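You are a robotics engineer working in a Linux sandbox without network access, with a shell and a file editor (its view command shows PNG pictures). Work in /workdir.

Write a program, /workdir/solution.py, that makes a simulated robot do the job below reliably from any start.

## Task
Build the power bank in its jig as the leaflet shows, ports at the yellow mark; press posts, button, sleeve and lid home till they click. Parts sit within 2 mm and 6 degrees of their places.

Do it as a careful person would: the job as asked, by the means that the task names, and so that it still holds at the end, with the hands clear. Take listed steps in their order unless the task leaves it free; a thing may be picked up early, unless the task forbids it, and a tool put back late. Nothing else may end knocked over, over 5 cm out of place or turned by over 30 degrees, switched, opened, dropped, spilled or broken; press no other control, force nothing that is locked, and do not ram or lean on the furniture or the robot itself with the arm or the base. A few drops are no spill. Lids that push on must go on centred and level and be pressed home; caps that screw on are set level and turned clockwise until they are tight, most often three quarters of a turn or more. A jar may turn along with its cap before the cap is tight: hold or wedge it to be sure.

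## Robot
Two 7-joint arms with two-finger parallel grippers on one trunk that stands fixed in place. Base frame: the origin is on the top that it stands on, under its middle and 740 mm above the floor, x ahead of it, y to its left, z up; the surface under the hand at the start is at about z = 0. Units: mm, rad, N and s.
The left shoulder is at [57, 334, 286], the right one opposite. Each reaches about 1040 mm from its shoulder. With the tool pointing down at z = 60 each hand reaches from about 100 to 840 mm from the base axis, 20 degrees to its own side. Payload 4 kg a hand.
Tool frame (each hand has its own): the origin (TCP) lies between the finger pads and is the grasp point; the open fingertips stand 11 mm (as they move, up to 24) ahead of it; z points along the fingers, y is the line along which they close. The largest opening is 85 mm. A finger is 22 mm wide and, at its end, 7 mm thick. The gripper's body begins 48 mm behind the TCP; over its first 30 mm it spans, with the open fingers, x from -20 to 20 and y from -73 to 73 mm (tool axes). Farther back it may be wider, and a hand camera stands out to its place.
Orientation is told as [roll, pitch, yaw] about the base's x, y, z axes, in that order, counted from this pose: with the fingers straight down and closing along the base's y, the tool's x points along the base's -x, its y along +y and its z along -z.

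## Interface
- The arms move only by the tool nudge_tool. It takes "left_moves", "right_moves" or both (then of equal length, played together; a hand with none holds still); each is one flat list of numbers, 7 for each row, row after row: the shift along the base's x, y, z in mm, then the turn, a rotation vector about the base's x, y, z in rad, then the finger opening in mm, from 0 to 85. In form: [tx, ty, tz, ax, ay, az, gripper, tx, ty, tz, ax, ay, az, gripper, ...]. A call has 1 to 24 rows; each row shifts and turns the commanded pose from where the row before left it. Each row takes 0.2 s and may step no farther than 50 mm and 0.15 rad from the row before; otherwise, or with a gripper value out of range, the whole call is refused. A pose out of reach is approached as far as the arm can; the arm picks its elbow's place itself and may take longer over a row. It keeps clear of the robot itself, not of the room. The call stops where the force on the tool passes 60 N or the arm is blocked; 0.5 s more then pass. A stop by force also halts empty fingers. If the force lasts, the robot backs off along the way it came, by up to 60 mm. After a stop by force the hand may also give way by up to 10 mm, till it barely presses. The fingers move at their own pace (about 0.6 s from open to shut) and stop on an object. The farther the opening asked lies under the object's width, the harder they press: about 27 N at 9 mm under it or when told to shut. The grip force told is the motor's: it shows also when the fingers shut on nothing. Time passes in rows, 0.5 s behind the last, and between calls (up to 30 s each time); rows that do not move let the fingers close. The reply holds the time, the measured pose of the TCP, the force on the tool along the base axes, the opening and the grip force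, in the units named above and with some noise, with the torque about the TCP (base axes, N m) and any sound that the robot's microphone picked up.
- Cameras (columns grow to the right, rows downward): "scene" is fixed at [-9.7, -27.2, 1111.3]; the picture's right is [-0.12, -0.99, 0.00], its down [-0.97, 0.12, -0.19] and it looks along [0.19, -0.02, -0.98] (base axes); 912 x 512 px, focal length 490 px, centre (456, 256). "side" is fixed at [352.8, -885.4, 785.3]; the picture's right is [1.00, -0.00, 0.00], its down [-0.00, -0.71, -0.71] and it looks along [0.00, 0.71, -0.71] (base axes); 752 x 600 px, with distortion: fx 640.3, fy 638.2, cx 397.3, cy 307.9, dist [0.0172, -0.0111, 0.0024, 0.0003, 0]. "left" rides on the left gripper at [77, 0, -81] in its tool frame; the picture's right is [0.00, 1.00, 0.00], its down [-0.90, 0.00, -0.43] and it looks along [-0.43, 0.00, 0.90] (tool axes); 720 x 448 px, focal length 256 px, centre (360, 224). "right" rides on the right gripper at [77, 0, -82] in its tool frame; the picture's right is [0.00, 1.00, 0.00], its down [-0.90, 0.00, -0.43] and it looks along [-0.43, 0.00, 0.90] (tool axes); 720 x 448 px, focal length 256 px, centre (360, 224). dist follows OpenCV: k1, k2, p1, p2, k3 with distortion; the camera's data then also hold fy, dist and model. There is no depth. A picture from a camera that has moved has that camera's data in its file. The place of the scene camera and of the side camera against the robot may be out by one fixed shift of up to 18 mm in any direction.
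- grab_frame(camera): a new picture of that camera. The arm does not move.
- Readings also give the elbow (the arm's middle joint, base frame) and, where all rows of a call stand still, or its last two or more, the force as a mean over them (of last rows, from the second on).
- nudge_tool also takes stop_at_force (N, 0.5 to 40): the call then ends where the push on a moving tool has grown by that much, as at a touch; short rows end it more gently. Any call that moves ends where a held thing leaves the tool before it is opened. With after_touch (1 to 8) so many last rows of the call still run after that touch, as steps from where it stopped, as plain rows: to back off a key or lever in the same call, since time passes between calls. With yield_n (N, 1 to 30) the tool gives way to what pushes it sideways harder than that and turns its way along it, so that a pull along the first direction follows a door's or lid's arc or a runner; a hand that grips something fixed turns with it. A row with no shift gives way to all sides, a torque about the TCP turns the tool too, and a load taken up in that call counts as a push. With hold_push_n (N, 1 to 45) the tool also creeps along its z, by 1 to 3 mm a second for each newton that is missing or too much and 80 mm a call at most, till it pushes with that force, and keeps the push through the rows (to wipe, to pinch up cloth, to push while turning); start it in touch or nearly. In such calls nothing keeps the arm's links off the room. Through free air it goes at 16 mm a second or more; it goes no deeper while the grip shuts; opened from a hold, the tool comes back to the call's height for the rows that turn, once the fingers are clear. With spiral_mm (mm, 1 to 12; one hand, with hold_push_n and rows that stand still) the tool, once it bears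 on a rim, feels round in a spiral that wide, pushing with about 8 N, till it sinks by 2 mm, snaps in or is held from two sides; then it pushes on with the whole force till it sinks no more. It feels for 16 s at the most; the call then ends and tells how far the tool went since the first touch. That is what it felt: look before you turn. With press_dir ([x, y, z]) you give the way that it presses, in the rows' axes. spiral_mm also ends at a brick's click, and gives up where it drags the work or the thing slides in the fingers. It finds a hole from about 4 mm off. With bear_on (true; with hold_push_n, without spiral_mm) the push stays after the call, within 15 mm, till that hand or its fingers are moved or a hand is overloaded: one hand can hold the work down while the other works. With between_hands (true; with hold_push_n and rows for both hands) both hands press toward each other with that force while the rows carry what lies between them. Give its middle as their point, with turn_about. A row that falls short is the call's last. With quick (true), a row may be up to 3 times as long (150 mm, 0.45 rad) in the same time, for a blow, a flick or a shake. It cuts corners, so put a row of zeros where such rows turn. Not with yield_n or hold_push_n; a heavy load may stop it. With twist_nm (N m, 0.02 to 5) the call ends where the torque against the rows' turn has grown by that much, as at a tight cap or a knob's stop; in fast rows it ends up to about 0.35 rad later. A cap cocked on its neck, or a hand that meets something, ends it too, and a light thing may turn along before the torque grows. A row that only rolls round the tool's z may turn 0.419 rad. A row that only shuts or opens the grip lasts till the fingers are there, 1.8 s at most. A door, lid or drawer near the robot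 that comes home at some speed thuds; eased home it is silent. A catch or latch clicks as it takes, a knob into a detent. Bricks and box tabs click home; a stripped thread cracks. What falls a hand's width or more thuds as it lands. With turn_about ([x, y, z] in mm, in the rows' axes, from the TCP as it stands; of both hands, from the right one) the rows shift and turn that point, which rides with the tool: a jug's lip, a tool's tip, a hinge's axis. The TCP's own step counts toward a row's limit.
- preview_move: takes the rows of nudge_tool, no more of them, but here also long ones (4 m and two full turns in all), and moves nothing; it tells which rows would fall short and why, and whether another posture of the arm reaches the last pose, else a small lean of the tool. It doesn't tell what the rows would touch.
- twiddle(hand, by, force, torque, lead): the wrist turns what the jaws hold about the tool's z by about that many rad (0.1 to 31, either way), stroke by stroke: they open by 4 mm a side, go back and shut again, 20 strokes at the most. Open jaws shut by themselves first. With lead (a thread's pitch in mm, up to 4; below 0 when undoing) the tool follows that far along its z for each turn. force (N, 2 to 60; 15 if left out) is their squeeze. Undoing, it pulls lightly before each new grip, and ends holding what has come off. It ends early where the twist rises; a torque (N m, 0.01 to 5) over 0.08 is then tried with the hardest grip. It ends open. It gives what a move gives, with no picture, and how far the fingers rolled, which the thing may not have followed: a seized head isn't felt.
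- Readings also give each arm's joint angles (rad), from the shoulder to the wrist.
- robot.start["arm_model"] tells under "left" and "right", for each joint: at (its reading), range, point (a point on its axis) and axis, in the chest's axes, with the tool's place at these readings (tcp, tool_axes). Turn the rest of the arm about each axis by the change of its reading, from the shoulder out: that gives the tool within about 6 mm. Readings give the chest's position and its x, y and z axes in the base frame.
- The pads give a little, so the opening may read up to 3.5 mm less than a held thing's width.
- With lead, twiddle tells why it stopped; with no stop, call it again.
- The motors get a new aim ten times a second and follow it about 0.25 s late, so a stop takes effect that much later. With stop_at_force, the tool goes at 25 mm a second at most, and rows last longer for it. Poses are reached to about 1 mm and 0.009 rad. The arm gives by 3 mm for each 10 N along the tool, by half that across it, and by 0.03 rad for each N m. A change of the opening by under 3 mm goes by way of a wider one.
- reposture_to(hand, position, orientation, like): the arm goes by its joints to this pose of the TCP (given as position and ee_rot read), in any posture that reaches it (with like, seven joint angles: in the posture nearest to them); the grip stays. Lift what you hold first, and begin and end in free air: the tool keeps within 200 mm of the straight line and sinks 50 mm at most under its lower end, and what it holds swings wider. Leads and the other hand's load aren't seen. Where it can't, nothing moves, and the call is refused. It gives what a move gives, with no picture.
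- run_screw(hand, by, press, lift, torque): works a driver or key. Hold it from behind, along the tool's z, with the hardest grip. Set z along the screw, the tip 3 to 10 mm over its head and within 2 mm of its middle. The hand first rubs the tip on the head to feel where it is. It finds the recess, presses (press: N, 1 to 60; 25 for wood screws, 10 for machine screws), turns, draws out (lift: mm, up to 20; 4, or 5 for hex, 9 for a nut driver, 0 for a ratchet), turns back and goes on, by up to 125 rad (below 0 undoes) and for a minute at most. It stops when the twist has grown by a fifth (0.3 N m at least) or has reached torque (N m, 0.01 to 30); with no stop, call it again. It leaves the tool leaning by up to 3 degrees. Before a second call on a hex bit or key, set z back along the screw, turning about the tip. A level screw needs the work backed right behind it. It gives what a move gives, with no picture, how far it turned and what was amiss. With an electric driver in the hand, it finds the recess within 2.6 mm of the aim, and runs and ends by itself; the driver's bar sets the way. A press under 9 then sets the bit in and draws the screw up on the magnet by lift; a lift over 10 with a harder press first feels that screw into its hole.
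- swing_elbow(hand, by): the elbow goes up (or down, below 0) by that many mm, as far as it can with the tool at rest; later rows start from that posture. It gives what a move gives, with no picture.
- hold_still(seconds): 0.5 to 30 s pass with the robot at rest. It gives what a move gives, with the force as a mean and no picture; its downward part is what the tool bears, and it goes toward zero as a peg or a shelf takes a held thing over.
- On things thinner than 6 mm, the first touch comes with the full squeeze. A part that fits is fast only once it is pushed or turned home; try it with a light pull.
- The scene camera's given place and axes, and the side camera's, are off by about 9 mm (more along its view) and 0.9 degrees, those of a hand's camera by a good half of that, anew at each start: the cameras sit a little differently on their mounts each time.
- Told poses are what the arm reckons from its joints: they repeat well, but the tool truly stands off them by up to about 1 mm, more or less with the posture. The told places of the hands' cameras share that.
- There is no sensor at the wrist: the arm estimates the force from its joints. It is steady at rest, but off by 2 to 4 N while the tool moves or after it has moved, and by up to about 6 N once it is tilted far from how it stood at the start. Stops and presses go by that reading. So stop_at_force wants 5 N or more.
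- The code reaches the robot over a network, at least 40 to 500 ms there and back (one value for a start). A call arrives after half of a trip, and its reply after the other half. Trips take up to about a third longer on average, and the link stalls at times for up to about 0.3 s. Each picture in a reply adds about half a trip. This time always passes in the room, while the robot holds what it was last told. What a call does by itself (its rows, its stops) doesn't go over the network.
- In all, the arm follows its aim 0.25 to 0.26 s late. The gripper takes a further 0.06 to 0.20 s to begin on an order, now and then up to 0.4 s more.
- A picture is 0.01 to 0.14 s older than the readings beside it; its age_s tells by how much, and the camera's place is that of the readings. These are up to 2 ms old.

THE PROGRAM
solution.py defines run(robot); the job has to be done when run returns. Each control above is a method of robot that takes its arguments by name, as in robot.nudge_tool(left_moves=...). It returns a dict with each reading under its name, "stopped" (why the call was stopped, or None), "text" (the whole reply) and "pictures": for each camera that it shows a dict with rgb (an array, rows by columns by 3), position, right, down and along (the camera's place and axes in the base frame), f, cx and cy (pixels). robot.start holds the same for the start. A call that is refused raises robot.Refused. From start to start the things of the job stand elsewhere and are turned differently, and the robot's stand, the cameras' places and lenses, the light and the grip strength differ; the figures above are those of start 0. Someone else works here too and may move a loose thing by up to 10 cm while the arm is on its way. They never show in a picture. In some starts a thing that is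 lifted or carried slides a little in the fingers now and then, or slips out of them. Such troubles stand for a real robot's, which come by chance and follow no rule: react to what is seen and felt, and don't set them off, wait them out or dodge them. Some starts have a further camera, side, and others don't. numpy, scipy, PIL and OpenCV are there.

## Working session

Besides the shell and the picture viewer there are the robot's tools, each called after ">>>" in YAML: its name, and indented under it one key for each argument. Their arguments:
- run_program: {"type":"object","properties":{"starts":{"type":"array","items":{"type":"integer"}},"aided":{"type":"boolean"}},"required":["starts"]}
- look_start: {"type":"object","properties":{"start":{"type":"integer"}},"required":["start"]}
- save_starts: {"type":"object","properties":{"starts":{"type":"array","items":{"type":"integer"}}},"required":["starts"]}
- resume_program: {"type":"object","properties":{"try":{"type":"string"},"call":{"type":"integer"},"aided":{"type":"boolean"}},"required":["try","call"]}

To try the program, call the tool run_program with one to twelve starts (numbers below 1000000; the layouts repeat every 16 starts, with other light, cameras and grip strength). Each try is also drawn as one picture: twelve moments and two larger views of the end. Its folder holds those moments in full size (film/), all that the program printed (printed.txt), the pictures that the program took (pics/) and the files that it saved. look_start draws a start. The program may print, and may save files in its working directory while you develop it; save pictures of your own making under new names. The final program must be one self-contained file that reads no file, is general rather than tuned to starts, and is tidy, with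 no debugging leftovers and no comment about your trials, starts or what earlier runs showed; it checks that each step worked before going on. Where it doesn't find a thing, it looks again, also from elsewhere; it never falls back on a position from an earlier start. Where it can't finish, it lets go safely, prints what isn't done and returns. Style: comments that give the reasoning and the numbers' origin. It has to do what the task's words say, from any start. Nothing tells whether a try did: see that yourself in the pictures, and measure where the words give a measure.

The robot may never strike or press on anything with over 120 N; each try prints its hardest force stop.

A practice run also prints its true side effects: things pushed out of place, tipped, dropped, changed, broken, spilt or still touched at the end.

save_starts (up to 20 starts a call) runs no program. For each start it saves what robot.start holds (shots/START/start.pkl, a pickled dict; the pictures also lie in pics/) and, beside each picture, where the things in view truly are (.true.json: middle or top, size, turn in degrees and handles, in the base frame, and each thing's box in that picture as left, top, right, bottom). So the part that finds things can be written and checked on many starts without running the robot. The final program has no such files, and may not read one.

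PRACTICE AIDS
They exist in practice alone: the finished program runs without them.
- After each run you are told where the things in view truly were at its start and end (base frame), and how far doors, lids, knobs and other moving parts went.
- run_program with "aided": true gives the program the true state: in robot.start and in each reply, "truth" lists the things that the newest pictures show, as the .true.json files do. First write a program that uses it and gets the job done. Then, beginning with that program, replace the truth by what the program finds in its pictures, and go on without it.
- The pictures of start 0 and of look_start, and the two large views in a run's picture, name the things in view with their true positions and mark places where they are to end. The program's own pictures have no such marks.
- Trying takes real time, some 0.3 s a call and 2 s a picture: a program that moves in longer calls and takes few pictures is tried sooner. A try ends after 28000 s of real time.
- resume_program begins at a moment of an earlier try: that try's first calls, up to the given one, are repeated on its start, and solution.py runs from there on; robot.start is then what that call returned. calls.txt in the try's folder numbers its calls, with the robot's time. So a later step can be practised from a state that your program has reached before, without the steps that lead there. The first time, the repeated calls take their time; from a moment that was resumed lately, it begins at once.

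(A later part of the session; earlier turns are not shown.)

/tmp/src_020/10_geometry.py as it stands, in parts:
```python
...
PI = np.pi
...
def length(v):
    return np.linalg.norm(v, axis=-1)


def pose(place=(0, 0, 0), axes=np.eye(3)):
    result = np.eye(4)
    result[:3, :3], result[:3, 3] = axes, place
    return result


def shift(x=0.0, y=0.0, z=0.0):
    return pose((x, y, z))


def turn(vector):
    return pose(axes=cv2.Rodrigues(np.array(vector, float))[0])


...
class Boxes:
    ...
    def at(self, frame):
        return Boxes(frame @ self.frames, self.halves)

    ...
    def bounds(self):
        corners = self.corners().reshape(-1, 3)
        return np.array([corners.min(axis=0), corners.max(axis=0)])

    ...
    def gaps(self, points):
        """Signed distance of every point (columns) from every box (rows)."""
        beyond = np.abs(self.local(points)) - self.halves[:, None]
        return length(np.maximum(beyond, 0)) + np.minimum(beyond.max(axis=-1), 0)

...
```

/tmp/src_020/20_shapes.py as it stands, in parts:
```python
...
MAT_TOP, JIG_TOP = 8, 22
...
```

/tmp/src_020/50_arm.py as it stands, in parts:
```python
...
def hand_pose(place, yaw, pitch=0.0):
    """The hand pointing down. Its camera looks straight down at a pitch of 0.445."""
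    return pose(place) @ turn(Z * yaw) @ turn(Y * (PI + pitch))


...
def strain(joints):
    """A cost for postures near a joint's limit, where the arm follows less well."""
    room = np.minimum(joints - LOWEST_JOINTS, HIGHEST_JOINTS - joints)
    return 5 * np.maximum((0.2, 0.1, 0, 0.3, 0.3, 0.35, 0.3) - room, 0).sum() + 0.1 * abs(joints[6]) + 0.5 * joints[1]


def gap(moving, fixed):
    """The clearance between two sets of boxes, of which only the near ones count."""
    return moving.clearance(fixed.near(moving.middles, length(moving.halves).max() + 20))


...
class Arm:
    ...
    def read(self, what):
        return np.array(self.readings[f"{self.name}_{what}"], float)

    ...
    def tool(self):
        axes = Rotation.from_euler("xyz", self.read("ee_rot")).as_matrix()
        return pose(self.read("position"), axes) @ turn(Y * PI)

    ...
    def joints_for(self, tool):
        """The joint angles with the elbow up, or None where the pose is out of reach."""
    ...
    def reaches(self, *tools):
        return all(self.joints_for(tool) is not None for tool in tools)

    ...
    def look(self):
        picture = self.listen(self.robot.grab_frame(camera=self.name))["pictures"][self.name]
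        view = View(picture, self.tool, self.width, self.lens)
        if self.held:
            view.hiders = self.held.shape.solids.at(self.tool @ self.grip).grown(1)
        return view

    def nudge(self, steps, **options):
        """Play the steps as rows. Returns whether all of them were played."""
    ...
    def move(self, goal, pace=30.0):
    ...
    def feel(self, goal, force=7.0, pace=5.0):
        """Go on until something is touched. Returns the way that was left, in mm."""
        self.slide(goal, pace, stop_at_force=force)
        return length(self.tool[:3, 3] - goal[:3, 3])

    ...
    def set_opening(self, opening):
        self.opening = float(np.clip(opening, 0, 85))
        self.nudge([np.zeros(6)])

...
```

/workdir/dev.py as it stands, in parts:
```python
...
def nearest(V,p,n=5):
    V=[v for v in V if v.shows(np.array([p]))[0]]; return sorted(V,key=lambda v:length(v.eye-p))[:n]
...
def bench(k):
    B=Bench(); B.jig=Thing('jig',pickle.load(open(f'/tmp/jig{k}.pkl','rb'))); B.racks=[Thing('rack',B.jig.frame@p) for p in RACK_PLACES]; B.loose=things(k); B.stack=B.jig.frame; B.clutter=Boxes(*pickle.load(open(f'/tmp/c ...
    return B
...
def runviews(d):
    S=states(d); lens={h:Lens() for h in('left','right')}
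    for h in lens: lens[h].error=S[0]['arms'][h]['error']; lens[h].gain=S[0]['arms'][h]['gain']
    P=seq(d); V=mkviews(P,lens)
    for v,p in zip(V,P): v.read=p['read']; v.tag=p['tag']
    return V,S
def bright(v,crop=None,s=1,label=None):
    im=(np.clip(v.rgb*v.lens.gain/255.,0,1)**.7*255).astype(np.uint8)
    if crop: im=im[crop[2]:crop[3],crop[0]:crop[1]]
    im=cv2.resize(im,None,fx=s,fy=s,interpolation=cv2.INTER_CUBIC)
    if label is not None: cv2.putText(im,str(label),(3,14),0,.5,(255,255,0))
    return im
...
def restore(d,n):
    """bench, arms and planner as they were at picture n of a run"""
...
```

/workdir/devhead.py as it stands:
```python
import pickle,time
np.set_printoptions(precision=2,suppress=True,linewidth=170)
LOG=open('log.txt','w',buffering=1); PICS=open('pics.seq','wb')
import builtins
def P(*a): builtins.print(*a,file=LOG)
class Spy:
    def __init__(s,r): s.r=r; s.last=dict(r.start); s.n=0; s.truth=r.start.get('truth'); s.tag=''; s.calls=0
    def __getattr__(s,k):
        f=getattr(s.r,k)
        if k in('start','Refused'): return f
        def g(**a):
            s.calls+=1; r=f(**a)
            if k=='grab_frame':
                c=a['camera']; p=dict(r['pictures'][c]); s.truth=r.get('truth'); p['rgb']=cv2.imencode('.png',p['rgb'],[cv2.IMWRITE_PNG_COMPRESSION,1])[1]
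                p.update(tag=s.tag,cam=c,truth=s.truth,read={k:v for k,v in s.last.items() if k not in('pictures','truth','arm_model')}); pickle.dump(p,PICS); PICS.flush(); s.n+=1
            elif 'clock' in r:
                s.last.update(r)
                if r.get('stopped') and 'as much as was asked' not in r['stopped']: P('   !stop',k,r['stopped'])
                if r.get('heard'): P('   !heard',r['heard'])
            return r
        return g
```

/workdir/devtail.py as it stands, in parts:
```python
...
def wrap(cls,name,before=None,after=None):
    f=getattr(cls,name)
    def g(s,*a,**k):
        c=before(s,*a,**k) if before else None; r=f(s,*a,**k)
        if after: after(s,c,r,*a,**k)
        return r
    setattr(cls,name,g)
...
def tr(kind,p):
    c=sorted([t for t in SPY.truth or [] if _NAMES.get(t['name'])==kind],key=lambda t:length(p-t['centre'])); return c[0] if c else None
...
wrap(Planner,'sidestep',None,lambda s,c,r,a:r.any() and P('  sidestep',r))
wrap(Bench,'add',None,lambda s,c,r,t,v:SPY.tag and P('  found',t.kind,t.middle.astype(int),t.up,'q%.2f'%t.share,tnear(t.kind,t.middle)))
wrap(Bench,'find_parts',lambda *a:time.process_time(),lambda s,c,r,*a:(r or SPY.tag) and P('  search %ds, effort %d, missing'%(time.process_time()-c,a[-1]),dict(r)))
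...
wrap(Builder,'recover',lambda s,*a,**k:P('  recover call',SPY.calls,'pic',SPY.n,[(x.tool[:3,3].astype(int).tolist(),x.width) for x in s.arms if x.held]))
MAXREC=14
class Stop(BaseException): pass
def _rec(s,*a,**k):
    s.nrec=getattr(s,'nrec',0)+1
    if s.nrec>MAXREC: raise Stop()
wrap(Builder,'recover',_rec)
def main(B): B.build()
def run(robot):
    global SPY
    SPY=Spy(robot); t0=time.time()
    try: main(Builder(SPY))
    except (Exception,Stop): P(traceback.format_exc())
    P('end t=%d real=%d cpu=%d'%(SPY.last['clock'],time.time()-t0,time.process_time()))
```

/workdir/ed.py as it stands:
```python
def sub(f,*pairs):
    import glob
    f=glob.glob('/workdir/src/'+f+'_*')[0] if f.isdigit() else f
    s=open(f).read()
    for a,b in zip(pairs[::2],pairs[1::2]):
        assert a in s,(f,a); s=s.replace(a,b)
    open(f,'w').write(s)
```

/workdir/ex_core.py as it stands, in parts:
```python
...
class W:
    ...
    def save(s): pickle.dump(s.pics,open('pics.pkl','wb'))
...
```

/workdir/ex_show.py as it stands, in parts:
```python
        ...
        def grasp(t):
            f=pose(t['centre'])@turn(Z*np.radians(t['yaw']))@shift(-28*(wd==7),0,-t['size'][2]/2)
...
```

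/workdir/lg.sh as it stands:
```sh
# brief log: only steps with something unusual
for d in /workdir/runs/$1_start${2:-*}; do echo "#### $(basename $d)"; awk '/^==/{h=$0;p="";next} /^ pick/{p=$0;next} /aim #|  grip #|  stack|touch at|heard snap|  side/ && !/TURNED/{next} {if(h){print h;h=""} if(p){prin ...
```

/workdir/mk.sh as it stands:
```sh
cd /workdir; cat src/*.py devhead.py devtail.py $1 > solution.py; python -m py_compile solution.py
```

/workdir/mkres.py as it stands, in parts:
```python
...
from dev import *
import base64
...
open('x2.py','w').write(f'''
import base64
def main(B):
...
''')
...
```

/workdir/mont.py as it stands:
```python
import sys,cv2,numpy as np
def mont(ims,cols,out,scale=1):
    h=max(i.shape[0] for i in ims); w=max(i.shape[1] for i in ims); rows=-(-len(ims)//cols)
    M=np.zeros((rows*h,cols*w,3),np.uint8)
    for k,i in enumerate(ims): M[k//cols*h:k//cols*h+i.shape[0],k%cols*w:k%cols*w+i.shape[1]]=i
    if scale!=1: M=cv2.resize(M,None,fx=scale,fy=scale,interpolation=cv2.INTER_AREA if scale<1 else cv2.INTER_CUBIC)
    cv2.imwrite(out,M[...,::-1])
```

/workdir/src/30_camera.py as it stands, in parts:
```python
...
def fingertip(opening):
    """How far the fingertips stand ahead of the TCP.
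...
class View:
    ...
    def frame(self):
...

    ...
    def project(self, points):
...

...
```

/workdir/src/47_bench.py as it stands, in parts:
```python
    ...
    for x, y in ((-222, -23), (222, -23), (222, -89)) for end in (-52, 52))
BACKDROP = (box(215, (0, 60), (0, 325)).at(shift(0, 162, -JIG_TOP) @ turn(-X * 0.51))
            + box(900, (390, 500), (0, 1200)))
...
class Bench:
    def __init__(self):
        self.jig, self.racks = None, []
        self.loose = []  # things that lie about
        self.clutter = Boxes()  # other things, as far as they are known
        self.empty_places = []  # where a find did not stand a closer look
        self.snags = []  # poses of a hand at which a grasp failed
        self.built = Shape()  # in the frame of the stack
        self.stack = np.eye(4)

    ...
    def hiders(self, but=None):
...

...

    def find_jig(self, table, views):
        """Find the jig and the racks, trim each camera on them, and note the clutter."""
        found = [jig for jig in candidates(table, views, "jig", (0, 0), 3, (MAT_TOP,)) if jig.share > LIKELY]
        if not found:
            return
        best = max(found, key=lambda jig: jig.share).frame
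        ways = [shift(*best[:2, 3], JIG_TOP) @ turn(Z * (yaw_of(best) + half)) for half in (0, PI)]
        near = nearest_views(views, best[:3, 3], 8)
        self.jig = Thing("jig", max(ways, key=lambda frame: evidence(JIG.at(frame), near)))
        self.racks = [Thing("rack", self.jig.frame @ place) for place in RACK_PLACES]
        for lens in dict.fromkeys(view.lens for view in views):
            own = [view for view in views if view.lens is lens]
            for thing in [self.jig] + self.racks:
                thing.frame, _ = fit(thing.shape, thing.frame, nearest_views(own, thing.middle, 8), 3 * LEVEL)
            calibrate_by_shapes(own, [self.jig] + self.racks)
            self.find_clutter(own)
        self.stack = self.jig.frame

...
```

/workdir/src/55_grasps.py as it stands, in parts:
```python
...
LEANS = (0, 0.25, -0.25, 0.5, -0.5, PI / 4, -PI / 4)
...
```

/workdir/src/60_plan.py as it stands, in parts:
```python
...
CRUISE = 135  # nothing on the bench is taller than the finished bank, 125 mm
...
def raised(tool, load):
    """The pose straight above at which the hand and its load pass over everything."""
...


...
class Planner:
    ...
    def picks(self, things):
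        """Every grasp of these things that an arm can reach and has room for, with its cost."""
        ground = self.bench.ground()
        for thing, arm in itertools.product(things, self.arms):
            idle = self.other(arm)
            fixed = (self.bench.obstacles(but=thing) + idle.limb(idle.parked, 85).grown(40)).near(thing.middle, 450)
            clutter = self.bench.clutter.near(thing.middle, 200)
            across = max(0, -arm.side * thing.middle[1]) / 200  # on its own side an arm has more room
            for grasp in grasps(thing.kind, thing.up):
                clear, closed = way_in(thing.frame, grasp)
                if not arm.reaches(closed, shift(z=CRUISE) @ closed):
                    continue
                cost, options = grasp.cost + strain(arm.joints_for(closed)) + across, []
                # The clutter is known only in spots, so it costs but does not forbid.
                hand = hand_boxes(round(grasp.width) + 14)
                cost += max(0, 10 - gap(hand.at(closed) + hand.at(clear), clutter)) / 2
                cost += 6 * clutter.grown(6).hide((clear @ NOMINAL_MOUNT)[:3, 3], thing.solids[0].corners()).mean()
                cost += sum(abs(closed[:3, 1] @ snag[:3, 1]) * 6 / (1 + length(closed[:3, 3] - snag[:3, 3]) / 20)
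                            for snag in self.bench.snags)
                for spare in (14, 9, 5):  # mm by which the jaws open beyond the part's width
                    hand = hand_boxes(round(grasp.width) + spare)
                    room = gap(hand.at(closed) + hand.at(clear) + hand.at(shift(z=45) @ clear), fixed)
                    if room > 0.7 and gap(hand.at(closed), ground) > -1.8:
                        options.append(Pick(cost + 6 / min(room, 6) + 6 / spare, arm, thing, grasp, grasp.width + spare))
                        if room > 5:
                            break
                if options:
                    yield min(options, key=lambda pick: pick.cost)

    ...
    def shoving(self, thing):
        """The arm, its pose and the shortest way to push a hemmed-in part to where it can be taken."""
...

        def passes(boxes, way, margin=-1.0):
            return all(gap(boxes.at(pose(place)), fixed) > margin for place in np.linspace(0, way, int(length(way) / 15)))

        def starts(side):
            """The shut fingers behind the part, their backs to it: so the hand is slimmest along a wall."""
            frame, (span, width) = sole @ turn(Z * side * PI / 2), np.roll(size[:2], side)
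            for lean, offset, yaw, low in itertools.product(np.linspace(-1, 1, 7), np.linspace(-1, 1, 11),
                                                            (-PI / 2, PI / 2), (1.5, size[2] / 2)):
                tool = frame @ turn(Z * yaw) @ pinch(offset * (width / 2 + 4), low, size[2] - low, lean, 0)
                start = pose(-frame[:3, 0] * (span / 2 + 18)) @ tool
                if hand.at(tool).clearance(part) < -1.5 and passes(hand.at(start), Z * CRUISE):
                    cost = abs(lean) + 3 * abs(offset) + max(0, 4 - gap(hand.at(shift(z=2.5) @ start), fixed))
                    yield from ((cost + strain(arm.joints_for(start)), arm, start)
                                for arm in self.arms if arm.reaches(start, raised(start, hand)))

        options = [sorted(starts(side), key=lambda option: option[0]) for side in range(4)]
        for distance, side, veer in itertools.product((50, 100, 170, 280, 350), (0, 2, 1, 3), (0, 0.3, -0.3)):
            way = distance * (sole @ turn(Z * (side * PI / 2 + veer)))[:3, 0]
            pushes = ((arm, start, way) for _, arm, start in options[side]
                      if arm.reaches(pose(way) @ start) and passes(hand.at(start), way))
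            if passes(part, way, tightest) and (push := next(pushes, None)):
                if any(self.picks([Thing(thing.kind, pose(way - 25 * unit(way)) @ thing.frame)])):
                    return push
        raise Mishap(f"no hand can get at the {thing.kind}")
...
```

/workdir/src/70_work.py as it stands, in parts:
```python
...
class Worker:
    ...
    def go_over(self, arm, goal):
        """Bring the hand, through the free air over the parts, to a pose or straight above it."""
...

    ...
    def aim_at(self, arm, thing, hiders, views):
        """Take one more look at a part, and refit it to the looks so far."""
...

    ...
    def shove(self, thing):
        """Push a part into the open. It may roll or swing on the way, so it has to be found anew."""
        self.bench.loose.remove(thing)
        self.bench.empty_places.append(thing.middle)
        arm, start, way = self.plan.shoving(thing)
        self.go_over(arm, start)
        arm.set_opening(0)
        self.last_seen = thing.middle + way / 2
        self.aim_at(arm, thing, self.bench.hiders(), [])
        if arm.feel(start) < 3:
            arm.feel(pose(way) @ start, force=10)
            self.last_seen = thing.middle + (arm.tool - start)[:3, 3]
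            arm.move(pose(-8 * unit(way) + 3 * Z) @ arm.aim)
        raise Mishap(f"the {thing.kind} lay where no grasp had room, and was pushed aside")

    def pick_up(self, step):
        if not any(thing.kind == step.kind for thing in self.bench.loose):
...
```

```bash
cd /workdir; sh lg.sh 022 | cut -c1-150
```

```text
#### 022_start52
  recover call 0 pic 0 []
  on stack None
  found post [540 -18   4] [-0.   -1.    0.01] q0.70 truth 539 -18 z-24--12 y0 t90
  search 1s, effort 1, missing {}
== post 73  t=305 call=11 pic=5
  SHOVE [540 -18   4] right [ 0.33 -0.   -0.94] [   0 -279    0] 6s call 11
>> post: the post lay where no grasp had room, and was pushed aside
  recover call 15 pic 6 []
  on stack None
  found post [540 -19   6] [0.   1.   0.01] q0.69 truth 539 -18 z-24--12 y0 t90
  search 1s, effort 1, missing {}
  SHOVE [540 -19   6] left [ 0.62 -0.   -0.79] [   0 -279    0] 6s call 27
>> post: the post lay where no grasp had room, and was pushed aside
  recover call 38 pic 12 []
  on stack None
  search 25s, effort 1, missing {'post': 1}
  found plus rail [ 291 -222   17] [0. 0. 1.] q0.83 truth 291 -222 z-7--2 y-90 t0
  found deep spacer [224 217   9] [-0.  0.  1.] q0.81 truth 224 217 z-22--2 y-95 t0
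  found minus rail [357 221  17] [0. 0. 1.] q0.79 truth 357 222 z-7--2 y-90 t0
  found lid [ 423 -222   13] [-0. -0.  1.] q0.78 
  found button [190  50   4] [-0.01  0.    1.  ] q0.76 truth 190 51 z-22--11 y-64 t0
  found cell [ 446 -445   33] [ 0. -0.  1.] q0.71 truth 446 -444 z-22-45 y-159 t0
  found cell [ 574 -247   34] [ 0.01 -0.    1.  ] q0.70 truth 573 -247 z-22-45 y38 t0
  found shallow spacer [541 308  11] [0.06 0.11 0.99] q0.68 truth 541 309 z-22-2 y118 t7
  found cell [ 220 -315   33] [-0.  0.  1.] q0.67 truth 221 -315 z-22-45 y127 t0
  found sleeve [ 602 -375   43] [-0. -0.  1.] q0.66 truth 602 -375 z-22-66 y-91 t0
  found cell [473 194  42] [ 0. -0.  1.] q0.60 truth 473 195 z-14-53 y-170 t0
  found board [263 -55  14] [0. 0. 1.] q0.56 truth 263 -55 z-14--1 y-118 t0
  found cell [182 207  34] [ 0.02 -0.01  1.  ] q0.55 truth 183 207 z-22-45 y87 t0
  found cell [438 257  42] [0. 0. 1.] q0.54 truth 438 258 z-14-53 y10 t0
  found post [543 -28   4] [ 0.   -1.    0.01] q0.74 truth 543 -29 z-24--12 y0 t90
  search 42s, effort 0, missing {}
survey 15 of 15 [380.78  -0.25  22.01] pics 43 []
>> post: no hand can get at the post
  recover call 108 pic 43 []
  found plus rail [ 291 -222   17] [-0.  0.  1.] q0.83 truth 291 -222 z-7--2 y-90 t0
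  found deep spacer [225 216   9] [-0.  0.  1.] q0.81 truth 224 217 z-22--2 y-95 t0
  found lid [ 423 -222   13] [-0. -0.  1.] q0.81 
  found minus rail [357 221  17] [0. 0. 1.] q0.78 truth 357 222 z-7--2 y-90 t0
  found button [190  50   4] [-0.01  0.    1.  ] q0.76 truth 190 51 z-22--11 y-64 t0
  found cell [ 446 -445   33] [ 0. -0.  1.] q0.71 truth 446 -444 z-22-45 y-159 t0
  found shallow spacer [540 308  12] [0.06 0.12 0.99] q0.69 truth 541 309 z-22-2 y118 t7
  found cell [ 573 -247   33] [ 0.01 -0.    1.  ] q0.69 truth 573 -247 z-22-45 y38 t0
  found sleeve [ 602 -376   43] [ 0. -0.  1.] q0.66 truth 602 -375 z-22-66 y-91 t0
  found cell [ 220 -315   33] [-0.  0.  1.] q0.66 truth 221 -315 z-22-45 y127 t0
  found cell [473 195  41] [ 0. -0.  1.] q0.58 truth 473 195 z-14-53 y-170 t0
  found board [263 -55  14] [0. 0. 1.] q0.56 truth 263 -55 z-14--1 y-118 t0
  found cell [182 207  34] [ 0.01 -0.01  1.  ] q0.56 truth 183 207 z-22-45 y87 t0
  found cell [438 257  42] [0. 0. 1.] q0.53 truth 438 258 z-14-53 y10 t0
  found post [543 -28   4] [-0. -1.  0.] q0.72 truth 543 -29 z-24--12 y0 t90
  search 47s, effort 0, missing {}
survey 15 of 15 [380.78  -0.25  22.01] pics 69 []
>> post: no hand can get at the post
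  recover call 164 pic 69 []
  found plus rail [ 291 -222   17] [-0. -0.  1.] q0.83 truth 291 -222 z-7--2 y-90 t0
  found deep spacer [224 217   9] [-0.  0.  1.] q0.82 truth 224 217 z-22--2 y-95 t0
  found lid [ 423 -222   12] [-0. -0.  1.] q0.80 
  found minus rail [357 221  17] [0. 0. 1.] q0.78 truth 357 222 z-7--2 y-90 t0
  found button [190  50   4] [-0.  0.  1.] q0.77 truth 190 51 z-22--11 y-64 t0
  found cell [ 446 -445   33] [ 0. -0.  1.] q0.70 truth 446 -444 z-22-45 y-159 t0
  found shallow spacer [541 308  12] [0.06 0.11 0.99] q0.70 truth 541 309 z-22-2 y118 t7
  found cell [ 573 -247   33] [ 0.   -0.01  1.  ] q0.67 truth 573 -247 z-22-45 y38 t0
  found sleeve [ 602 -376   43] [ 0. -0.  1.] q0.66 truth 602 -375 z-22-66 y-91 t0
  found cell [ 220 -316   33] [-0.  0.  1.] q0.66 truth 221 -315 z-22-45 y127 t0
  found cell [473 194  42] [ 0. -0.  1.] q0.59 truth 473 195 z-14-53 y-170 t0
  found board [263 -55  14] [-0.  0.  1.] q0.55 truth 263 -55 z-14--1 y-118 t0
  found cell [182 207  33] [ 0.02 -0.01  1.  ] q0.55 truth 183 207 z-22-45 y87 t0
  found cell [438 257  42] [-0.  0.  1.] q0.54 truth 438 258 z-14-53 y10 t0
  found post [543 -28   4] [ 0.   -1.    0.01] q0.72 truth 543 -29 z-24--12 y0 t90
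  search 47s, effort 0, missing {}
survey 15 of 15 [380.78  -0.25  22.01] pics 95 []
>> post: no hand can get at the post
  recover call 220 pic 95 []
  found plus rail [ 291 -222   17] [-0. -0.  1.] q0.83 truth 291 -222 z-7--2 y-90 t0
  found deep spacer [225 216   9] [-0.  0.  1.] q0.81 truth 224 217 z-22--2 y-95 t0
  found minus rail [357 221  17] [0. 0. 1.] q0.78 truth 357 222 z-7--2 y-90 t0
  found lid [ 423 -222   13] [-0. -0.  1.] q0.77 
  found button [190  50   4] [-0.01  0.    1.  ] q0.76 truth 190 51 z-22--11 y-64 t0
  found cell [ 446 -445   33] [ 0. -0.  1.] q0.71 truth 446 -444 z-22-45 y-159 t0
  found shallow spacer [541 308  12] [0.06 0.11 0.99] q0.70 truth 541 309 z-22-2 y118 t7
  found cell [ 573 -247   34] [ 0.01 -0.    1.  ] q0.70 truth 573 -247 z-22-45 y38 t0
  found cell [ 220 -315   33] [0. 0. 1.] q0.67 truth 221 -315 z-22-45 y127 t0
  found sleeve [ 602 -375   43] [ 0. -0.  1.] q0.65 truth 602 -375 z-22-66 y-91 t0
  found cell [473 194  42] [ 0. -0.  1.] q0.58 truth 473 195 z-14-53 y-170 t0
  found board [263 -55  14] [0. 0. 1.] q0.57 truth 263 -55 z-14--1 y-118 t0
  found cell [182 207  34] [ 0.01 -0.01  1.  ] q0.55 truth 183 207 z-22-45 y87 t0
  found cell [438 257  42] [-0.  0.  1.] q0.54 truth 438 258 z-14-53 y10 t0
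  found post [543 -29   5] [-0.   -1.    0.01] q0.78 truth 543 -29 z-24--12 y0 t90
  search 46s, effort 0, missing {}
survey 15 of 15 [380.78  -0.25  22.01] pics 121 []
>> post: no hand can get at the post
  recover call 276 pic 121 []
  found plus rail [ 291 -222   17] [-0.  0.  1.] q0.83 truth 291 -222 z-7--2 y-90 t0
  found deep spacer [224 217   9] [-0.  0.  1.] q0.81 truth 224 217 z-22--2 y-95 t0
  found lid [ 423 -222   13] [-0. -0.  1.] q0.80 
  found minus rail [357 221  17] [0. 0. 1.] q0.77 truth 357 222 z-7--2 y-90 t0
  found button [190  50   4] [-0.01  0.    1.  ] q0.76 truth 190 51 z-22--11 y-64 t0
  found shallow spacer [541 308  12] [0.06 0.11 0.99] q0.72 truth 541 309 z-22-2 y118 t7
  found cell [ 446 -445   33] [ 0. -0.  1.] q0.71 truth 446 -444 z-22-45 y-159 t0
  found cell [ 220 -315   33] [-0.  0.  1.] q0.66 truth 221 -315 z-22-45 y127 t0
  found sleeve [ 602 -375   43] [ 0. -0.  1.] q0.66 truth 602 -375 z-22-66 y-91 t0
  found cell [ 573 -247   34] [ 0.01 -0.01  1.  ] q0.66 truth 573 -247 z-22-45 y38 t0
  found cell [473 195  42] [ 0. -0.  1.] q0.58 truth 473 195 z-14-53 y-170 t0
  found board [263 -55  14] [0. 0. 1.] q0.56 truth 263 -55 z-14--1 y-118 t0
  found cell [182 207  34] [ 0.01 -0.01  1.  ] q0.55 truth 183 207 z-22-45 y87 t0
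  found cell [438 257  42] [-0. -0.  1.] q0.55 truth 438 258 z-14-53 y10 t0
  found post [543 -28   4] [-0. -1.  0.] q0.69 truth 543 -29 z-24--12 y0 t90
  search 40s, effort 0, missing {}
survey 15 of 15 [380.78  -0.25  22.01] pics 147 []
>> post: no hand can get at the post
  recover call 332 pic 147 []
  found plus rail [ 291 -222   17] [-0.  0.  1.] q0.83 truth 291 -222 z-7--2 y-90 t0
  found deep spacer [224 217   9] [-0.  0.  1.] q0.81 truth 224 217 z-22--2 y-95 t0
  found lid [ 423 -222   13] [ 0. -0.  1.] q0.79 
  found button [190  50   4] [-0.01  0.    1.  ] q0.78 truth 190 51 z-22--11 y-64 t0
  found minus rail [357 221  17] [0. 0. 1.] q0.76 truth 357 222 z-7--2 y-90 t0
  found shallow spacer [541 308  11] [0.06 0.11 0.99] q0.73 truth 541 309 z-22-2 y118 t7
  found cell [ 446 -445   33] [ 0. -0.  1.] q0.70 truth 446 -444 z-22-45 y-159 t0
  found cell [ 573 -247   34] [ 0.01 -0.01  1.  ] q0.67 truth 573 -247 z-22-45 y38 t0
  found cell [ 220 -315   33] [-0.  0.  1.] q0.65 truth 221 -315 z-22-45 y127 t0
  found sleeve [ 602 -375   43] [ 0. -0.  1.] q0.65 truth 602 -375 z-22-66 y-91 t0
  found cell [473 194  41] [0. 0. 1.] q0.58 truth 473 195 z-14-53 y-170 t0
  found board [263 -55  14] [0. 0. 1.] q0.56 truth 263 -55 z-14--1 y-118 t0
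  found cell [182 207  34] [ 0.02 -0.01  1.  ] q0.55 truth 183 207 z-22-45 y87 t0
  found cell [438 257  42] [-0.01 -0.    1.  ] q0.54 truth 438 258 z-14-53 y10 t0
  found post [543 -29   4] [ 0. -1.  0.] q0.73 truth 543 -29 z-24--12 y0 t90
  search 38s, effort 0, missing {}
survey 15 of 15 [380.78  -0.25  22.01] pics 173 []
>> post: no hand can get at the post
  recover call 388 pic 173 []
  found plus rail [ 291 -222   17] [-0.  0.  1.] q0.81 truth 291 -222 z-7--2 y-90 t0
  found deep spacer [224 216   9] [-0.  0.  1.] q0.81 truth 224 217 z-22--2 y-95 t0
  found lid [ 423 -222   13] [ 0. -0.  1.] q0.80 
  found minus rail [357 221  17] [0. 0. 1.] q0.78 truth 357 222 z-7--2 y-90 t0
  found button [190  50   5] [-0.01  0.    1.  ] q0.77 truth 190 51 z-22--11 y-64 t0
  found cell [ 446 -445   33] [ 0. -0.  1.] q0.71 truth 446 -444 z-22-45 y-159 t0
  found shallow spacer [541 308  11] [0.06 0.11 0.99] q0.70 truth 541 309 z-22-2 y118 t7
  found cell [ 573 -247   33] [ 0.   -0.01  1.  ] q0.68 truth 573 -247 z-22-45 y38 t0
  found cell [ 220 -316   33] [-0.  0.  1.] q0.66 truth 221 -315 z-22-45 y127 t0
  found sleeve [ 602 -376   43] [-0. -0.  1.] q0.66 truth 602 -375 z-22-66 y-91 t0
  found cell [473 194  41] [0.   0.01 1.  ] q0.60 truth 473 195 z-14-53 y-170 t0
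  found board [263 -55  14] [0. 0. 1.] q0.56 truth 263 -55 z-14--1 y-118 t0
  found cell [182 207  34] [ 0.01 -0.01  1.  ] q0.55 truth 183 207 z-22-45 y87 t0
  found cell [438 257  42] [-0. -0.  1.] q0.54 truth 438 258 z-14-53 y10 t0
  found post [543 -29   4] [-0. -1.  0.] q0.74 truth 543 -29 z-24--12 y0 t90
  search 42s, effort 0, missing {}
survey 15 of 15 [380.78  -0.25  22.01] pics 199 []
>> post: no hand can get at the post
  recover call 444 pic 199 []
  found plus rail [ 291 -222   17] [-0. -0.  1.] q0.82 truth 291 -222 z-7--2 y-90 t0
  found deep spacer [224 216   9] [-0.  0.  1.] q0.82 truth 224 217 z-22--2 y-95 t0
  found lid [ 423 -222   13] [-0. -0.  1.] q0.77 
  found minus rail [357 221  17] [0. 0. 1.] q0.77 truth 357 222 z-7--2 y-90 t0
  found button [190  50   4] [-0.01  0.    1.  ] q0.77 truth 190 51 z-22--11 y-64 t0
  found shallow spacer [541 308  11] [0.06 0.11 0.99] q0.71 truth 541 309 z-22-2 y118 t7
  found cell [ 446 -445   33] [ 0. -0.  1.] q0.70 truth 446 -444 z-22-45 y-159 t0
  found cell [ 573 -247   34] [ 0.   -0.01  1.  ] q0.69 truth 573 -247 z-22-45 y38 t0
  found cell [ 220 -315   33] [-0.  0.  1.] q0.66 truth 221 -315 z-22-45 y127 t0
  found sleeve [ 602 -375   43] [ 0. -0.  1.] q0.65 truth 602 -375 z-22-66 y-91 t0
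  found cell [473 194  41] [ 0. -0.  1.] q0.58 truth 473 195 z-14-53 y-170 t0
  found board [263 -55  14] [0. 0. 1.] q0.56 truth 263 -55 z-14--1 y-118 t0
  found cell [182 207  33] [ 0.02 -0.01  1.  ] q0.55 truth 183 207 z-22-45 y87 t0
  found cell [438 257  42] [-0.  0.  1.] q0.54 truth 438 258 z-14-53 y10 t0
  found post [543 -29   5] [ 0.   -1.    0.01] q0.70 truth 543 -29 z-24--12 y0 t90
  search 48s, effort 0, missing {}
survey 15 of 15 [380.78  -0.25  22.01] pics 225 []
>> post: no hand can get at the post
end t=1530 real=1703 cpu=434
```

```bash
cd /workdir && python - <<'E'
from ed import sub
sub('/workdir/devtail.py',"lambda s,c,r,t,v:SPY.tag and P('  found'","lambda s,c,r,t,v:SPY.tag in(t.kind,'x') and P('  found'","MAXREC=14\n","""MAXREC=14
def _sv(s):
    s.nsv=getattr(s,'nsv',0)+1
    if s.nsv>3: raise Stop()
wrap(Worker,'survey',_sv)
def _feel(s,c,r,g,*a,**k):
    if sys._getframe(2).f_code.co_name in('shove','close_on') and r>2.5: P('  feel: left %.1f'%r,s.tool[:3,3],s.read('wrist_force'))
import sys
wrap(Arm,'feel',None,_feel)
""","except (Exception,Stop): P(traceback.format_exc())","except Stop: P('STOPPED')\n    except Exception: P(traceback.format_exc())")
E
cat > t17.py <<'E'
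from dev import *
from PIL import Image
V,B,A,PL,st=restore('022_start52',11)
p=np.array([543,-29,4.]); ims=[]
for v in [V[5],V[11]]+nearest(V[12:43],p,4):
    c=v.project(p).astype(int); im=bright(v,s=3); im=np.pad(im,((170,170),(220,220),(0,0))); ims.append(im[c[1]*3:c[1]*3+340,c[0]*3:c[0]*3+440])
Image.fromarray(np.vstack([np.hstack(ims[:3]),np.hstack(ims[3:])])).save('/tmp/a.png')
E
python t17.py; sed -n 12,16p runs/022_start52/calls.txt | tr '\n' ';'; sed -n 180,196p runs/022_start52/calls.txt| tr '\n' ';'
```

```text
12 33.0 s grab_frame;13 37.8 s reposture_to;14 37.9 s grab_frame;15 40.3 s reposture_to;16 40.4 s grab_frame;180 348.7 s grab_frame;181 350.6 s reposture_to;182 350.7 s grab_frame;183 365.3 s reposture_to;184 370.0 s reposture_to;185 375.1 s reposture_to;186 376.4 s nudge_tool;187 376.4 s grab_frame;188 381.9 s nudge_tool;189 383.1 s nudge_tool;190 388.6 s nudge_tool;191 394.0 s nudge_tool;192 396.4 s nudge_tool;193 397.2 s nudge_tool;194 398.9 s nudge_tool;195 399.8 s nudge_tool;196 403.2 s reposture_to;
```

View /tmp/a.png

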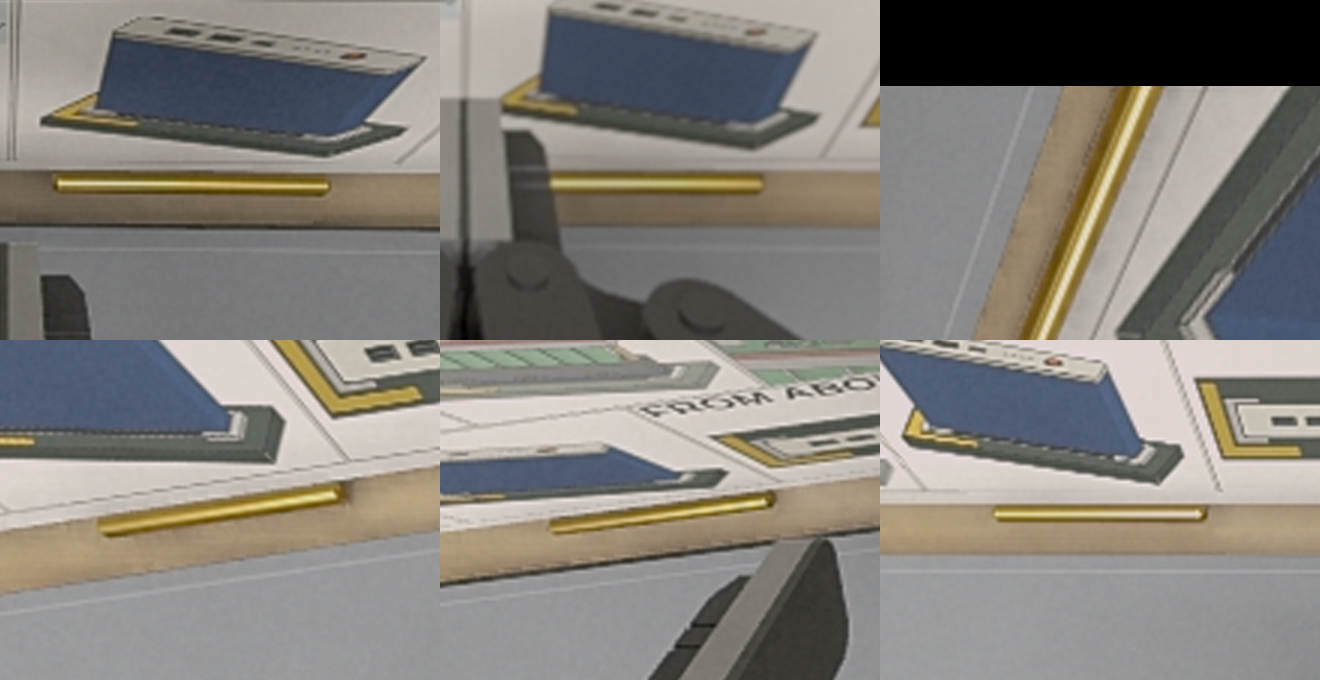

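```bash
cd /workdir && cat > e1.py <<'E'
from ed import sub
f='/workdir/src/60_plan.py'; s=open(f).read()
a=s.index('        def starts(side):'); b=s.index('        options = [sorted(starts(side)')
s=s[:a]+'''        def starts(side):
            """The shut fingers behind the part's middle; off its middle they would slide past it."""
            frame, (span, width) = sole @ turn(Z * side * PI / 2), np.roll(size[:2], side)
            for lean, yaw, offset, low in itertools.product(LEANS, np.arange(4) * PI / 2, np.linspace(-1, 1, 9),
                                                            (1.5, size[2] / 2 - 1)):
                tool = turn(X * lean) @ hand_pose(Z * fingertip(0), yaw)
                tool = frame @ shift(0, offset * (width / 4 + 8), low - hand.at(tool).bounds()[0, 2]) @ tool
                start = pose(-frame[:3, 0] * (span / 2 + 18)) @ tool
                off_middle = (hand.at(tool).gaps(thing.middle).min() + 2) / width
                if off_middle < 0.25 and passes(hand.at(start), Z * CRUISE):
                    cost = (abs(lean) + 12 * off_middle + self.bench.snag_cost(start)
                            + max(0, 4 - gap(hand.at(shift(z=2.5) @ start), fixed)))
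                    yield from ((cost + strain(arm.joints_for(start)), arm, start)
                                for arm in self.arms if arm.reaches(start, raised(start, hand)))

'''+s[b:]
open(f,'w').write(s)
sub('60','''                cost += sum(abs(closed[:3, 1] @ snag[:3, 1]) * 6 / (1 + length(closed[:3, 3] - snag[:3, 3]) / 20)
                            for snag in self.bench.snags)
''','',"cost, options = grasp.cost + strain(arm.joints_for(closed)) + across, []","cost, options = grasp.cost + strain(arm.joints_for(closed)) + across + self.bench.snag_cost(closed), []",'margin=-1.0','margin=0.0')
sub('47','shift(0, 162, -JIG_TOP)','shift(0, 164.5, -JIG_TOP)','''    def find_jig(self''','''    def snag_cost(self, tool):
        """What keeps a hand from trying again just what has failed."""
        return sum(6 * abs(tool[:3, 1] @ snag[:3, 1]) / (1 + length((tool - snag)[:3, 3]) / 20) for snag in self.snags)

    def find_jig(self''','poses of a hand at which a grasp failed','poses at which a hand failed to get hold of the present part')
sub('70','''        arm, start, way = self.plan.shoving(thing)
        self.go_over(arm, start)
        arm.set_opening(0)
        self.last_seen = thing.middle + way / 2
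        self.aim_at(arm, thing, self.bench.hiders(), [])
        if arm.feel(start) < 3:
            arm.feel(pose(way) @ start, force=10)
            self.last_seen = thing.middle + (arm.tool - start)[:3, 3]
''','''        self.last_seen = thing.middle
        arm, start, way = self.plan.shoving(thing)
        self.bench.snags.append(start)
        self.go_over(arm, start)
        arm.set_opening(0)
        if arm.feel(start) < 3:
            arm.feel(pose(way) @ start, force=10)
            self.last_seen += (arm.tool - start)[:3, 3] / 2
''')
E
python e1.py; python t18.py 3; sed -i 's/163-r/166.3-r/' t19.py; timeout 500 python t19.py
```

```text
020_start52 post on stack None 0.5s
  post [540.38 -18.01   4.28] None 0.9s
  shove left [  0.25  -0.    -0.97 534.53  43.19  26.8 ] [  -0.29 -280.      0.  ] 6.0s
020_start58 sleeve on stack None 8.4s
  sleeve [239.22 -99.94  22.3 ] None 0.2s
  shove left [   0.      0.     -1.    231.61 -200.91   45.2 ] [ 0.07 50.    0.  ] 6.3s
020_start59 shallow spacer on stack None 2.0s
  shallow spacer [315.7   53.34  27.68] None 2.1s
  shove right [ -0.48   0.    -0.88 323.45 -44.58  47.75] [ 0.11 50.    0.  ] 5.3s
020_start60 [330.07  50.29] board
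  button gutter SHOVE170 (3s); gutter2 w9 c7; jigfar SHOVE49 (2s); jignear SHOVE50 (2s); jigend w9 c13; matnear w9 c5; rack w9 c11; plate SHOVE50 (2s); matend w9 c6
020_start52 [380.78  -0.25] post
  post gutter SHOVE280 (4s); gutter2 SHOVE280 (5s); jigfar SHOVE99 (5s); jignear SHOVE99 (5s); jigend SHOVE49 (3s); matnear SHOVE100 (5s); rack SHOVE100 (2s); plate NONE (2s); matend SHOVE100 (2s)
020_start58 [330.33 -99.67] post
  post gutter SHOVE280 (4s); gutter2 SHOVE280 (6s); jigfar SHOVE100 (5s); jignear SHOVE100 (5s); jigend SHOVE50 (3s); matnear SHOVE100 (4s); rack SHOVE100 (2s); plate NONE (2s); matend SHOVE100 (2s)
```

```bash
cd /workdir && python mkres.py 020_start52 155 1 379 -72
```

```text
(no output)
```

>>> resume_program:
  try: "020_start52"
  call: 155
  aided: true

```text
start 52: the program ran to its end; ended at 611 s after 218 calls; force stops 0; side effects: none; picture: runs/023_start52/film.png
truly, at the start (base frame, mm): case foot middle [291.0, 222.0, 13.0], turned -90.0 degrees; minus rail middle [357.0, 222.0, 17.0], turned -90.0 degrees; deep cell spacer middle [224.0, 217.0, 10.0], turned -95.0 degrees; shallow cell spacer middle [541.0, 309.0, 12.0], turned 118.0 degrees; plus rail middle [291.0, -222.0, 17.0], turned -90.0 degrees; charging board middle [263.0, -55.0, 14.0], turned -118.0 degrees; round cell middle [183.0, 207.0, 34.0], turned 87.0 degrees; round cell middle [438.0, 258.0, 42.0], turned 10.0 degrees; round cell middle [473.0, 195.0, 42.0], turned -169.0 degrees; round cell middle [573.0, -247.0, 34.0], turned 38.0 degrees; round cell middle [221.0, -315.0, 34.0], turned 127.0 degrees; round cell middle [446.0, -444.0, 34.0], turned -159.0 degrees; brass post middle [465.0, 352.0, 53.0], turned -90.0 degrees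; brass post middle [465.0, -352.0, 53.0], turned -90.0 degrees; push button middle [190.0, 51.0, 5.0], turned -64.0 degrees; case sleeve middle [602.0, -375.0, 44.0], turned -91.0 degrees
truly, at the end (base frame, mm): case foot middle [362.0, -49.0, 31.0], turned -94.0 degrees; minus rail middle [357.0, 222.0, 17.0], turned -90.0 degrees; deep cell spacer middle [224.0, 217.0, 10.0], turned -95.0 degrees; shallow cell spacer middle [541.0, 309.0, 12.0], turned 118.0 degrees; plus rail middle [291.0, -222.0, 17.0], turned -90.0 degrees; charging board middle [263.0, -55.0, 14.0], turned -118.0 degrees; round cell middle [183.0, 207.0, 34.0], turned 87.0 degrees; round cell middle [438.0, 258.0, 42.0], turned 10.0 degrees; round cell middle [473.0, 195.0, 42.0], turned -169.0 degrees; round cell middle [573.0, -247.0, 34.0], turned 38.0 degrees; round cell middle [221.0, -315.0, 34.0], turned 127.0 degrees; round cell middle [446.0, -444.0, 34.0], turned -159.0 degrees; brass post middle [367.0, 26.0, 69.0], turned 173.0 degrees; brass post middle [346.0, -179.0, 53.0], turned -155.0 degrees; push button middle [190.0, 51.0, 5.0], turned -64.0 degrees; case sleeve middle [602.0, -375.0, 44.0], turned -91.0 degrees
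```

```bash
cd /workdir; sed -i 's/aim #|/aim #|recover call|on stack None|missing {}|/' lg.sh; sh lg.sh 023 | cut -c1-150 | head -50
```

```text
#### 023_start52
  found post [540 -18   4] [ 0.   -1.    0.01] q0.69 truth 539 -18 z-24--12 y0 t90
== post 73  t=305 call=11 pic=5
  SHOVE [540 -18   4] left [ 0.25 -0.   -0.97] [   0 -279    0] 5s call 11
  feel: left 2.9 [534.   43.   29.7] [-1.3  2.   1.6]
>> post: the post lay where no grasp had room, and was pushed aside
  found post [ 538 -291    4] [-0.   -1.    0.01] q0.75 truth 538 -292 z-24--12 y0 t90
 pick right [ 538 -291    4] c12.4 g2.5 o5 q0.75
 handover [236 120 238] [ 0.02  0.43 -0.9 ] call 48
  GRIP #17 [-0.6 -0.8 2.9|5 -8 0] q0.66 w7.9  [-0.4 -0.2  2.5]
>> post: the post does not click
 handover [326 183 239] [-0.11 -0.99 -0.04] call 89
>> post: what is in the jig does not look as it was built
>> post: what is in the jig does not look as it was built
>> post: what is in the jig does not look as it was built
 SET DOWN call 133
 pick right [ 345 -180   51] c2.0 g0.0 o14 q0.58
>> post: what is in the jig does not look as it was built
>> post: what is in the jig does not look as it was built
>> post: what is in the jig does not look as it was built
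 SET DOWN call 176
 pick right [ 345 -180   51] c2.0 g0.0 o14 q0.62
>> post: what is in the jig does not look as it was built
>> post: what is in the jig does not look as it was built
 SET DOWN call 211
end t=610 real=430 cpu=20
```

```bash
cd /workdir && sed -n '/GRIP #17/,/as it was built/p' runs/023_start52/log.txt | head -32 | cut -c1-130; cat > t17.py <<'E'
from dev import *
from PIL import Image
V,S=runviews('023_start52')
ims=[bright(V[i],s=.6,label=i) for i in (20,21,22,23,27,29)]
Image.fromarray(np.vstack([np.hstack(ims[:3]),np.hstack(ims[3:])])).save('/tmp/a.png')
E
python t17.py
```

```text
  GRIP #17 [-0.6 -0.8 2.9|5 -8 0] q0.66 w7.9  [-0.4 -0.2  2.5]
  grip #18 [-0.0 -0.0 0.1|0 0 0] q0.68 w7.9  [-0.6 -0.3  1.8]
  grip #19 [-0.0 -0.1 0.1|0 0 0] q0.67 w7.9  [-1.  -1.   1.7]
  stack [-0.5 -1.0 -0.2|0 0 -3] q0.71
  grip #20 [0.0 0.0 0.0|0 0 0] q0.67 w7.9  [-23.8   0.  -90.6]
  stack [-0.6 -1.0 -0.1|0 0 -3] q0.70
  touch at 0.0 (aim -23.0) truth 380 -75 z18-107 y-146 t180
  touch at 0.1 (aim -23.0) truth 380 -75 z18-107 y-146 t180
  touch at -0.1 (aim -23.0) truth 380 -75 z18-107 y-146 t180
>> post: the post does not click
  recover call 87 pic 21 [([379, -79, 111], 7.9)]
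  grip #21 [0.0 -0.0 1.1|4 -2 0] q0.50 w7.9 searched [ 0.6 -0.5  3.4]
 handover [326 183 239] [-0.11 -0.99 -0.04] call 89
  grip #22 [0.0 -0.1 -0.2|-8 0 0] q0.55 w7.9  [ 1.2 -0.5  2.8]
  aim #23 [0.1 1.0 -0.9|15 0 -33] q0.64 truth 328 140 z212-224 y8 t89
  aim #24 [2.3 2.3 2.1|17 0 -28] q0.67 truth 328 141 z212-224 y8 t89
  grip #25 [-0.3 -0.3 -0.5|2 -3 0] q0.66 w7.9  [ 0.5 -0.4 -1.3]
  grip #26 [-0.1 0.2 0.1|-2 0 0] q0.59 w7.9 searched [-0.2 -0.5 -1.5]
  grip #27 [-0.1 0.0 0.1|0 0 0] q0.61 w7.9  [ 0.   0.5 -0.8]
  grip #28 [-0.0 0.2 -0.0|-2 0 0] q0.59 w7.9  [-0.4 -0.5 -1.2]
>> post: what is in the jig does not look as it was built
```

View /tmp/a.png

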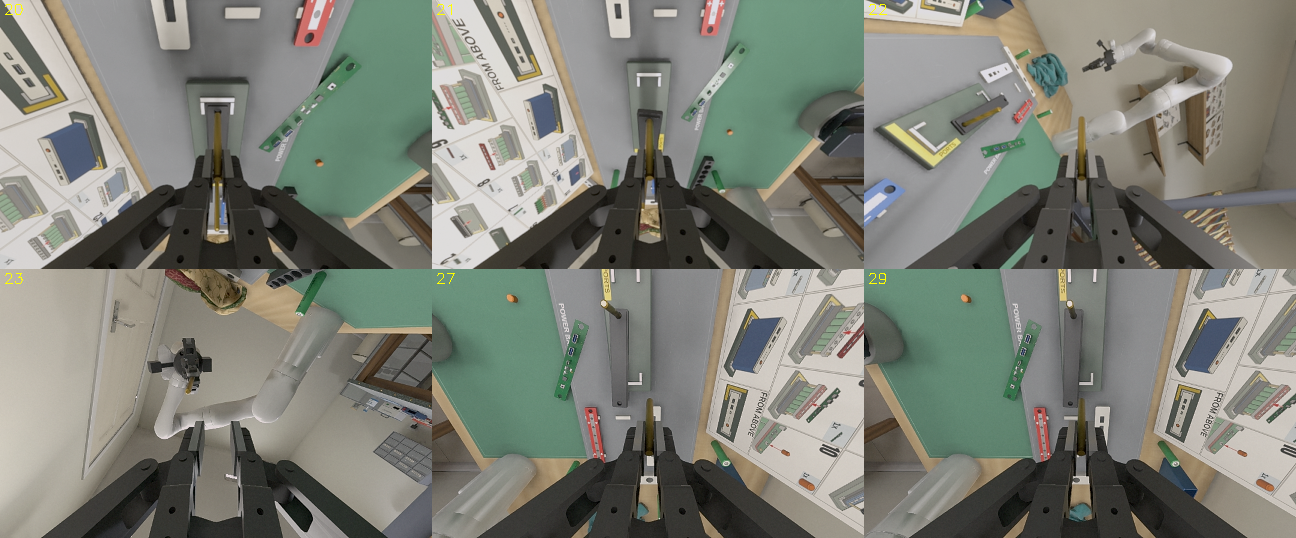

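```bash
cd /workdir && cat > x1.py <<'E'
def main(B):
    a=min(B.arms,key=lambda a:a.tool[2,3]); a.opening=0.; home=a.tool
    def rep(t):
        a.look(); f=tr('foot',np.zeros(3)); P(t,(a.tool-home)[:3,3],a.read('wrist_force'),f and (np.round(f['centre'],1),f['foot_top_z'],f['tilt']))
    rep('start')
    for mode in ('fast','zig','slow','fast','zig','fast'):
        if mode=='fast': a.move(shift(z=12)@home)
        if mode=='slow': a.move(shift(z=12)@home,pace=1)
        if mode=='zig': a.nudge([np.r_[1.2*np.cos(t),1.2*np.sin(t),1,0,0,0] for t in np.arange(12)*PI/2])
        rep(mode)
        a.nudge([np.r_[2*np.cos(t),2*np.sin(t),0,0,0,0] for t in np.arange(8)*PI/2]); rep('  shaken')
        a.move(shift(z=12)@home); a.feel(shift(z=-10)@home,7,2); a.feel(shift(z=-20)@home,22,2.5); rep('  in')
    for dz in (4,8,12,16,22,30): a.move(shift(z=dz)@home); rep(dz)
E
sh mk.sh x1.py; sed -n 240,244p runs/023_start52/calls.txt
```

```text
240 450.2 s nudge_tool
241 452.0 s nudge_tool
242 454.1 s nudge_tool
243 455.6 s nudge_tool
244 455.6 s grab_frame
```

>>> resume_program:
  try: "023_start52"
  call: 242
  aided: true

```text
start 52: the program ran to its end; ended at 521 s after 61 calls; force stops 0; side effects: bank post is still touched; picture: runs/024_start52/film.png
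truly, at the start (base frame, mm): case foot middle [291.0, 222.0, 13.0], turned -90.0 degrees; minus rail middle [357.0, 222.0, 17.0], turned -90.0 degrees; deep cell spacer middle [224.0, 217.0, 10.0], turned -95.0 degrees; shallow cell spacer middle [541.0, 309.0, 12.0], turned 118.0 degrees; plus rail middle [291.0, -222.0, 17.0], turned -90.0 degrees; charging board middle [263.0, -55.0, 14.0], turned -118.0 degrees; round cell middle [183.0, 207.0, 34.0], turned 87.0 degrees; round cell middle [438.0, 258.0, 42.0], turned 10.0 degrees; round cell middle [473.0, 195.0, 42.0], turned -169.0 degrees; round cell middle [573.0, -247.0, 34.0], turned 38.0 degrees; round cell middle [221.0, -315.0, 34.0], turned 127.0 degrees; round cell middle [446.0, -444.0, 34.0], turned -159.0 degrees; brass post middle [465.0, 352.0, 53.0], turned -90.0 degrees; brass post middle [465.0, -352.0, 53.0], turned -90.0 degrees; push button middle [190.0, 51.0, 5.0], turned -64.0 degrees; case sleeve middle [602.0, -375.0, 44.0], turned -91.0 degrees
truly, at the end (base frame, mm): case foot middle [380.0, 0.0, 27.0], turned -90.0 degrees; minus rail middle [357.0, 222.0, 17.0], turned -90.0 degrees; deep cell spacer middle [224.0, 217.0, 10.0], turned -95.0 degrees; shallow cell spacer middle [541.0, 309.0, 12.0], turned 118.0 degrees; plus rail middle [291.0, -222.0, 17.0], turned -90.0 degrees; charging board middle [263.0, -55.0, 14.0], turned -118.0 degrees; round cell middle [183.0, 207.0, 34.0], turned 87.0 degrees; round cell middle [438.0, 258.0, 42.0], turned 10.0 degrees; round cell middle [473.0, 195.0, 42.0], turned -169.0 degrees; round cell middle [573.0, -247.0, 34.0], turned 38.0 degrees; round cell middle [221.0, -315.0, 34.0], turned 127.0 degrees; round cell middle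 [446.0, -444.0, 34.0], turned -159.0 degrees; brass post middle [380.0, 73.0, 69.0], turned 176.0 degrees; brass post middle [380.0, -74.0, 107.0], turned -146.0 degrees; push button middle [190.0, 51.0, 5.0], turned -64.0 degrees; case sleeve middle [602.0, -375.0, 44.0], turned -91.0 degrees
```

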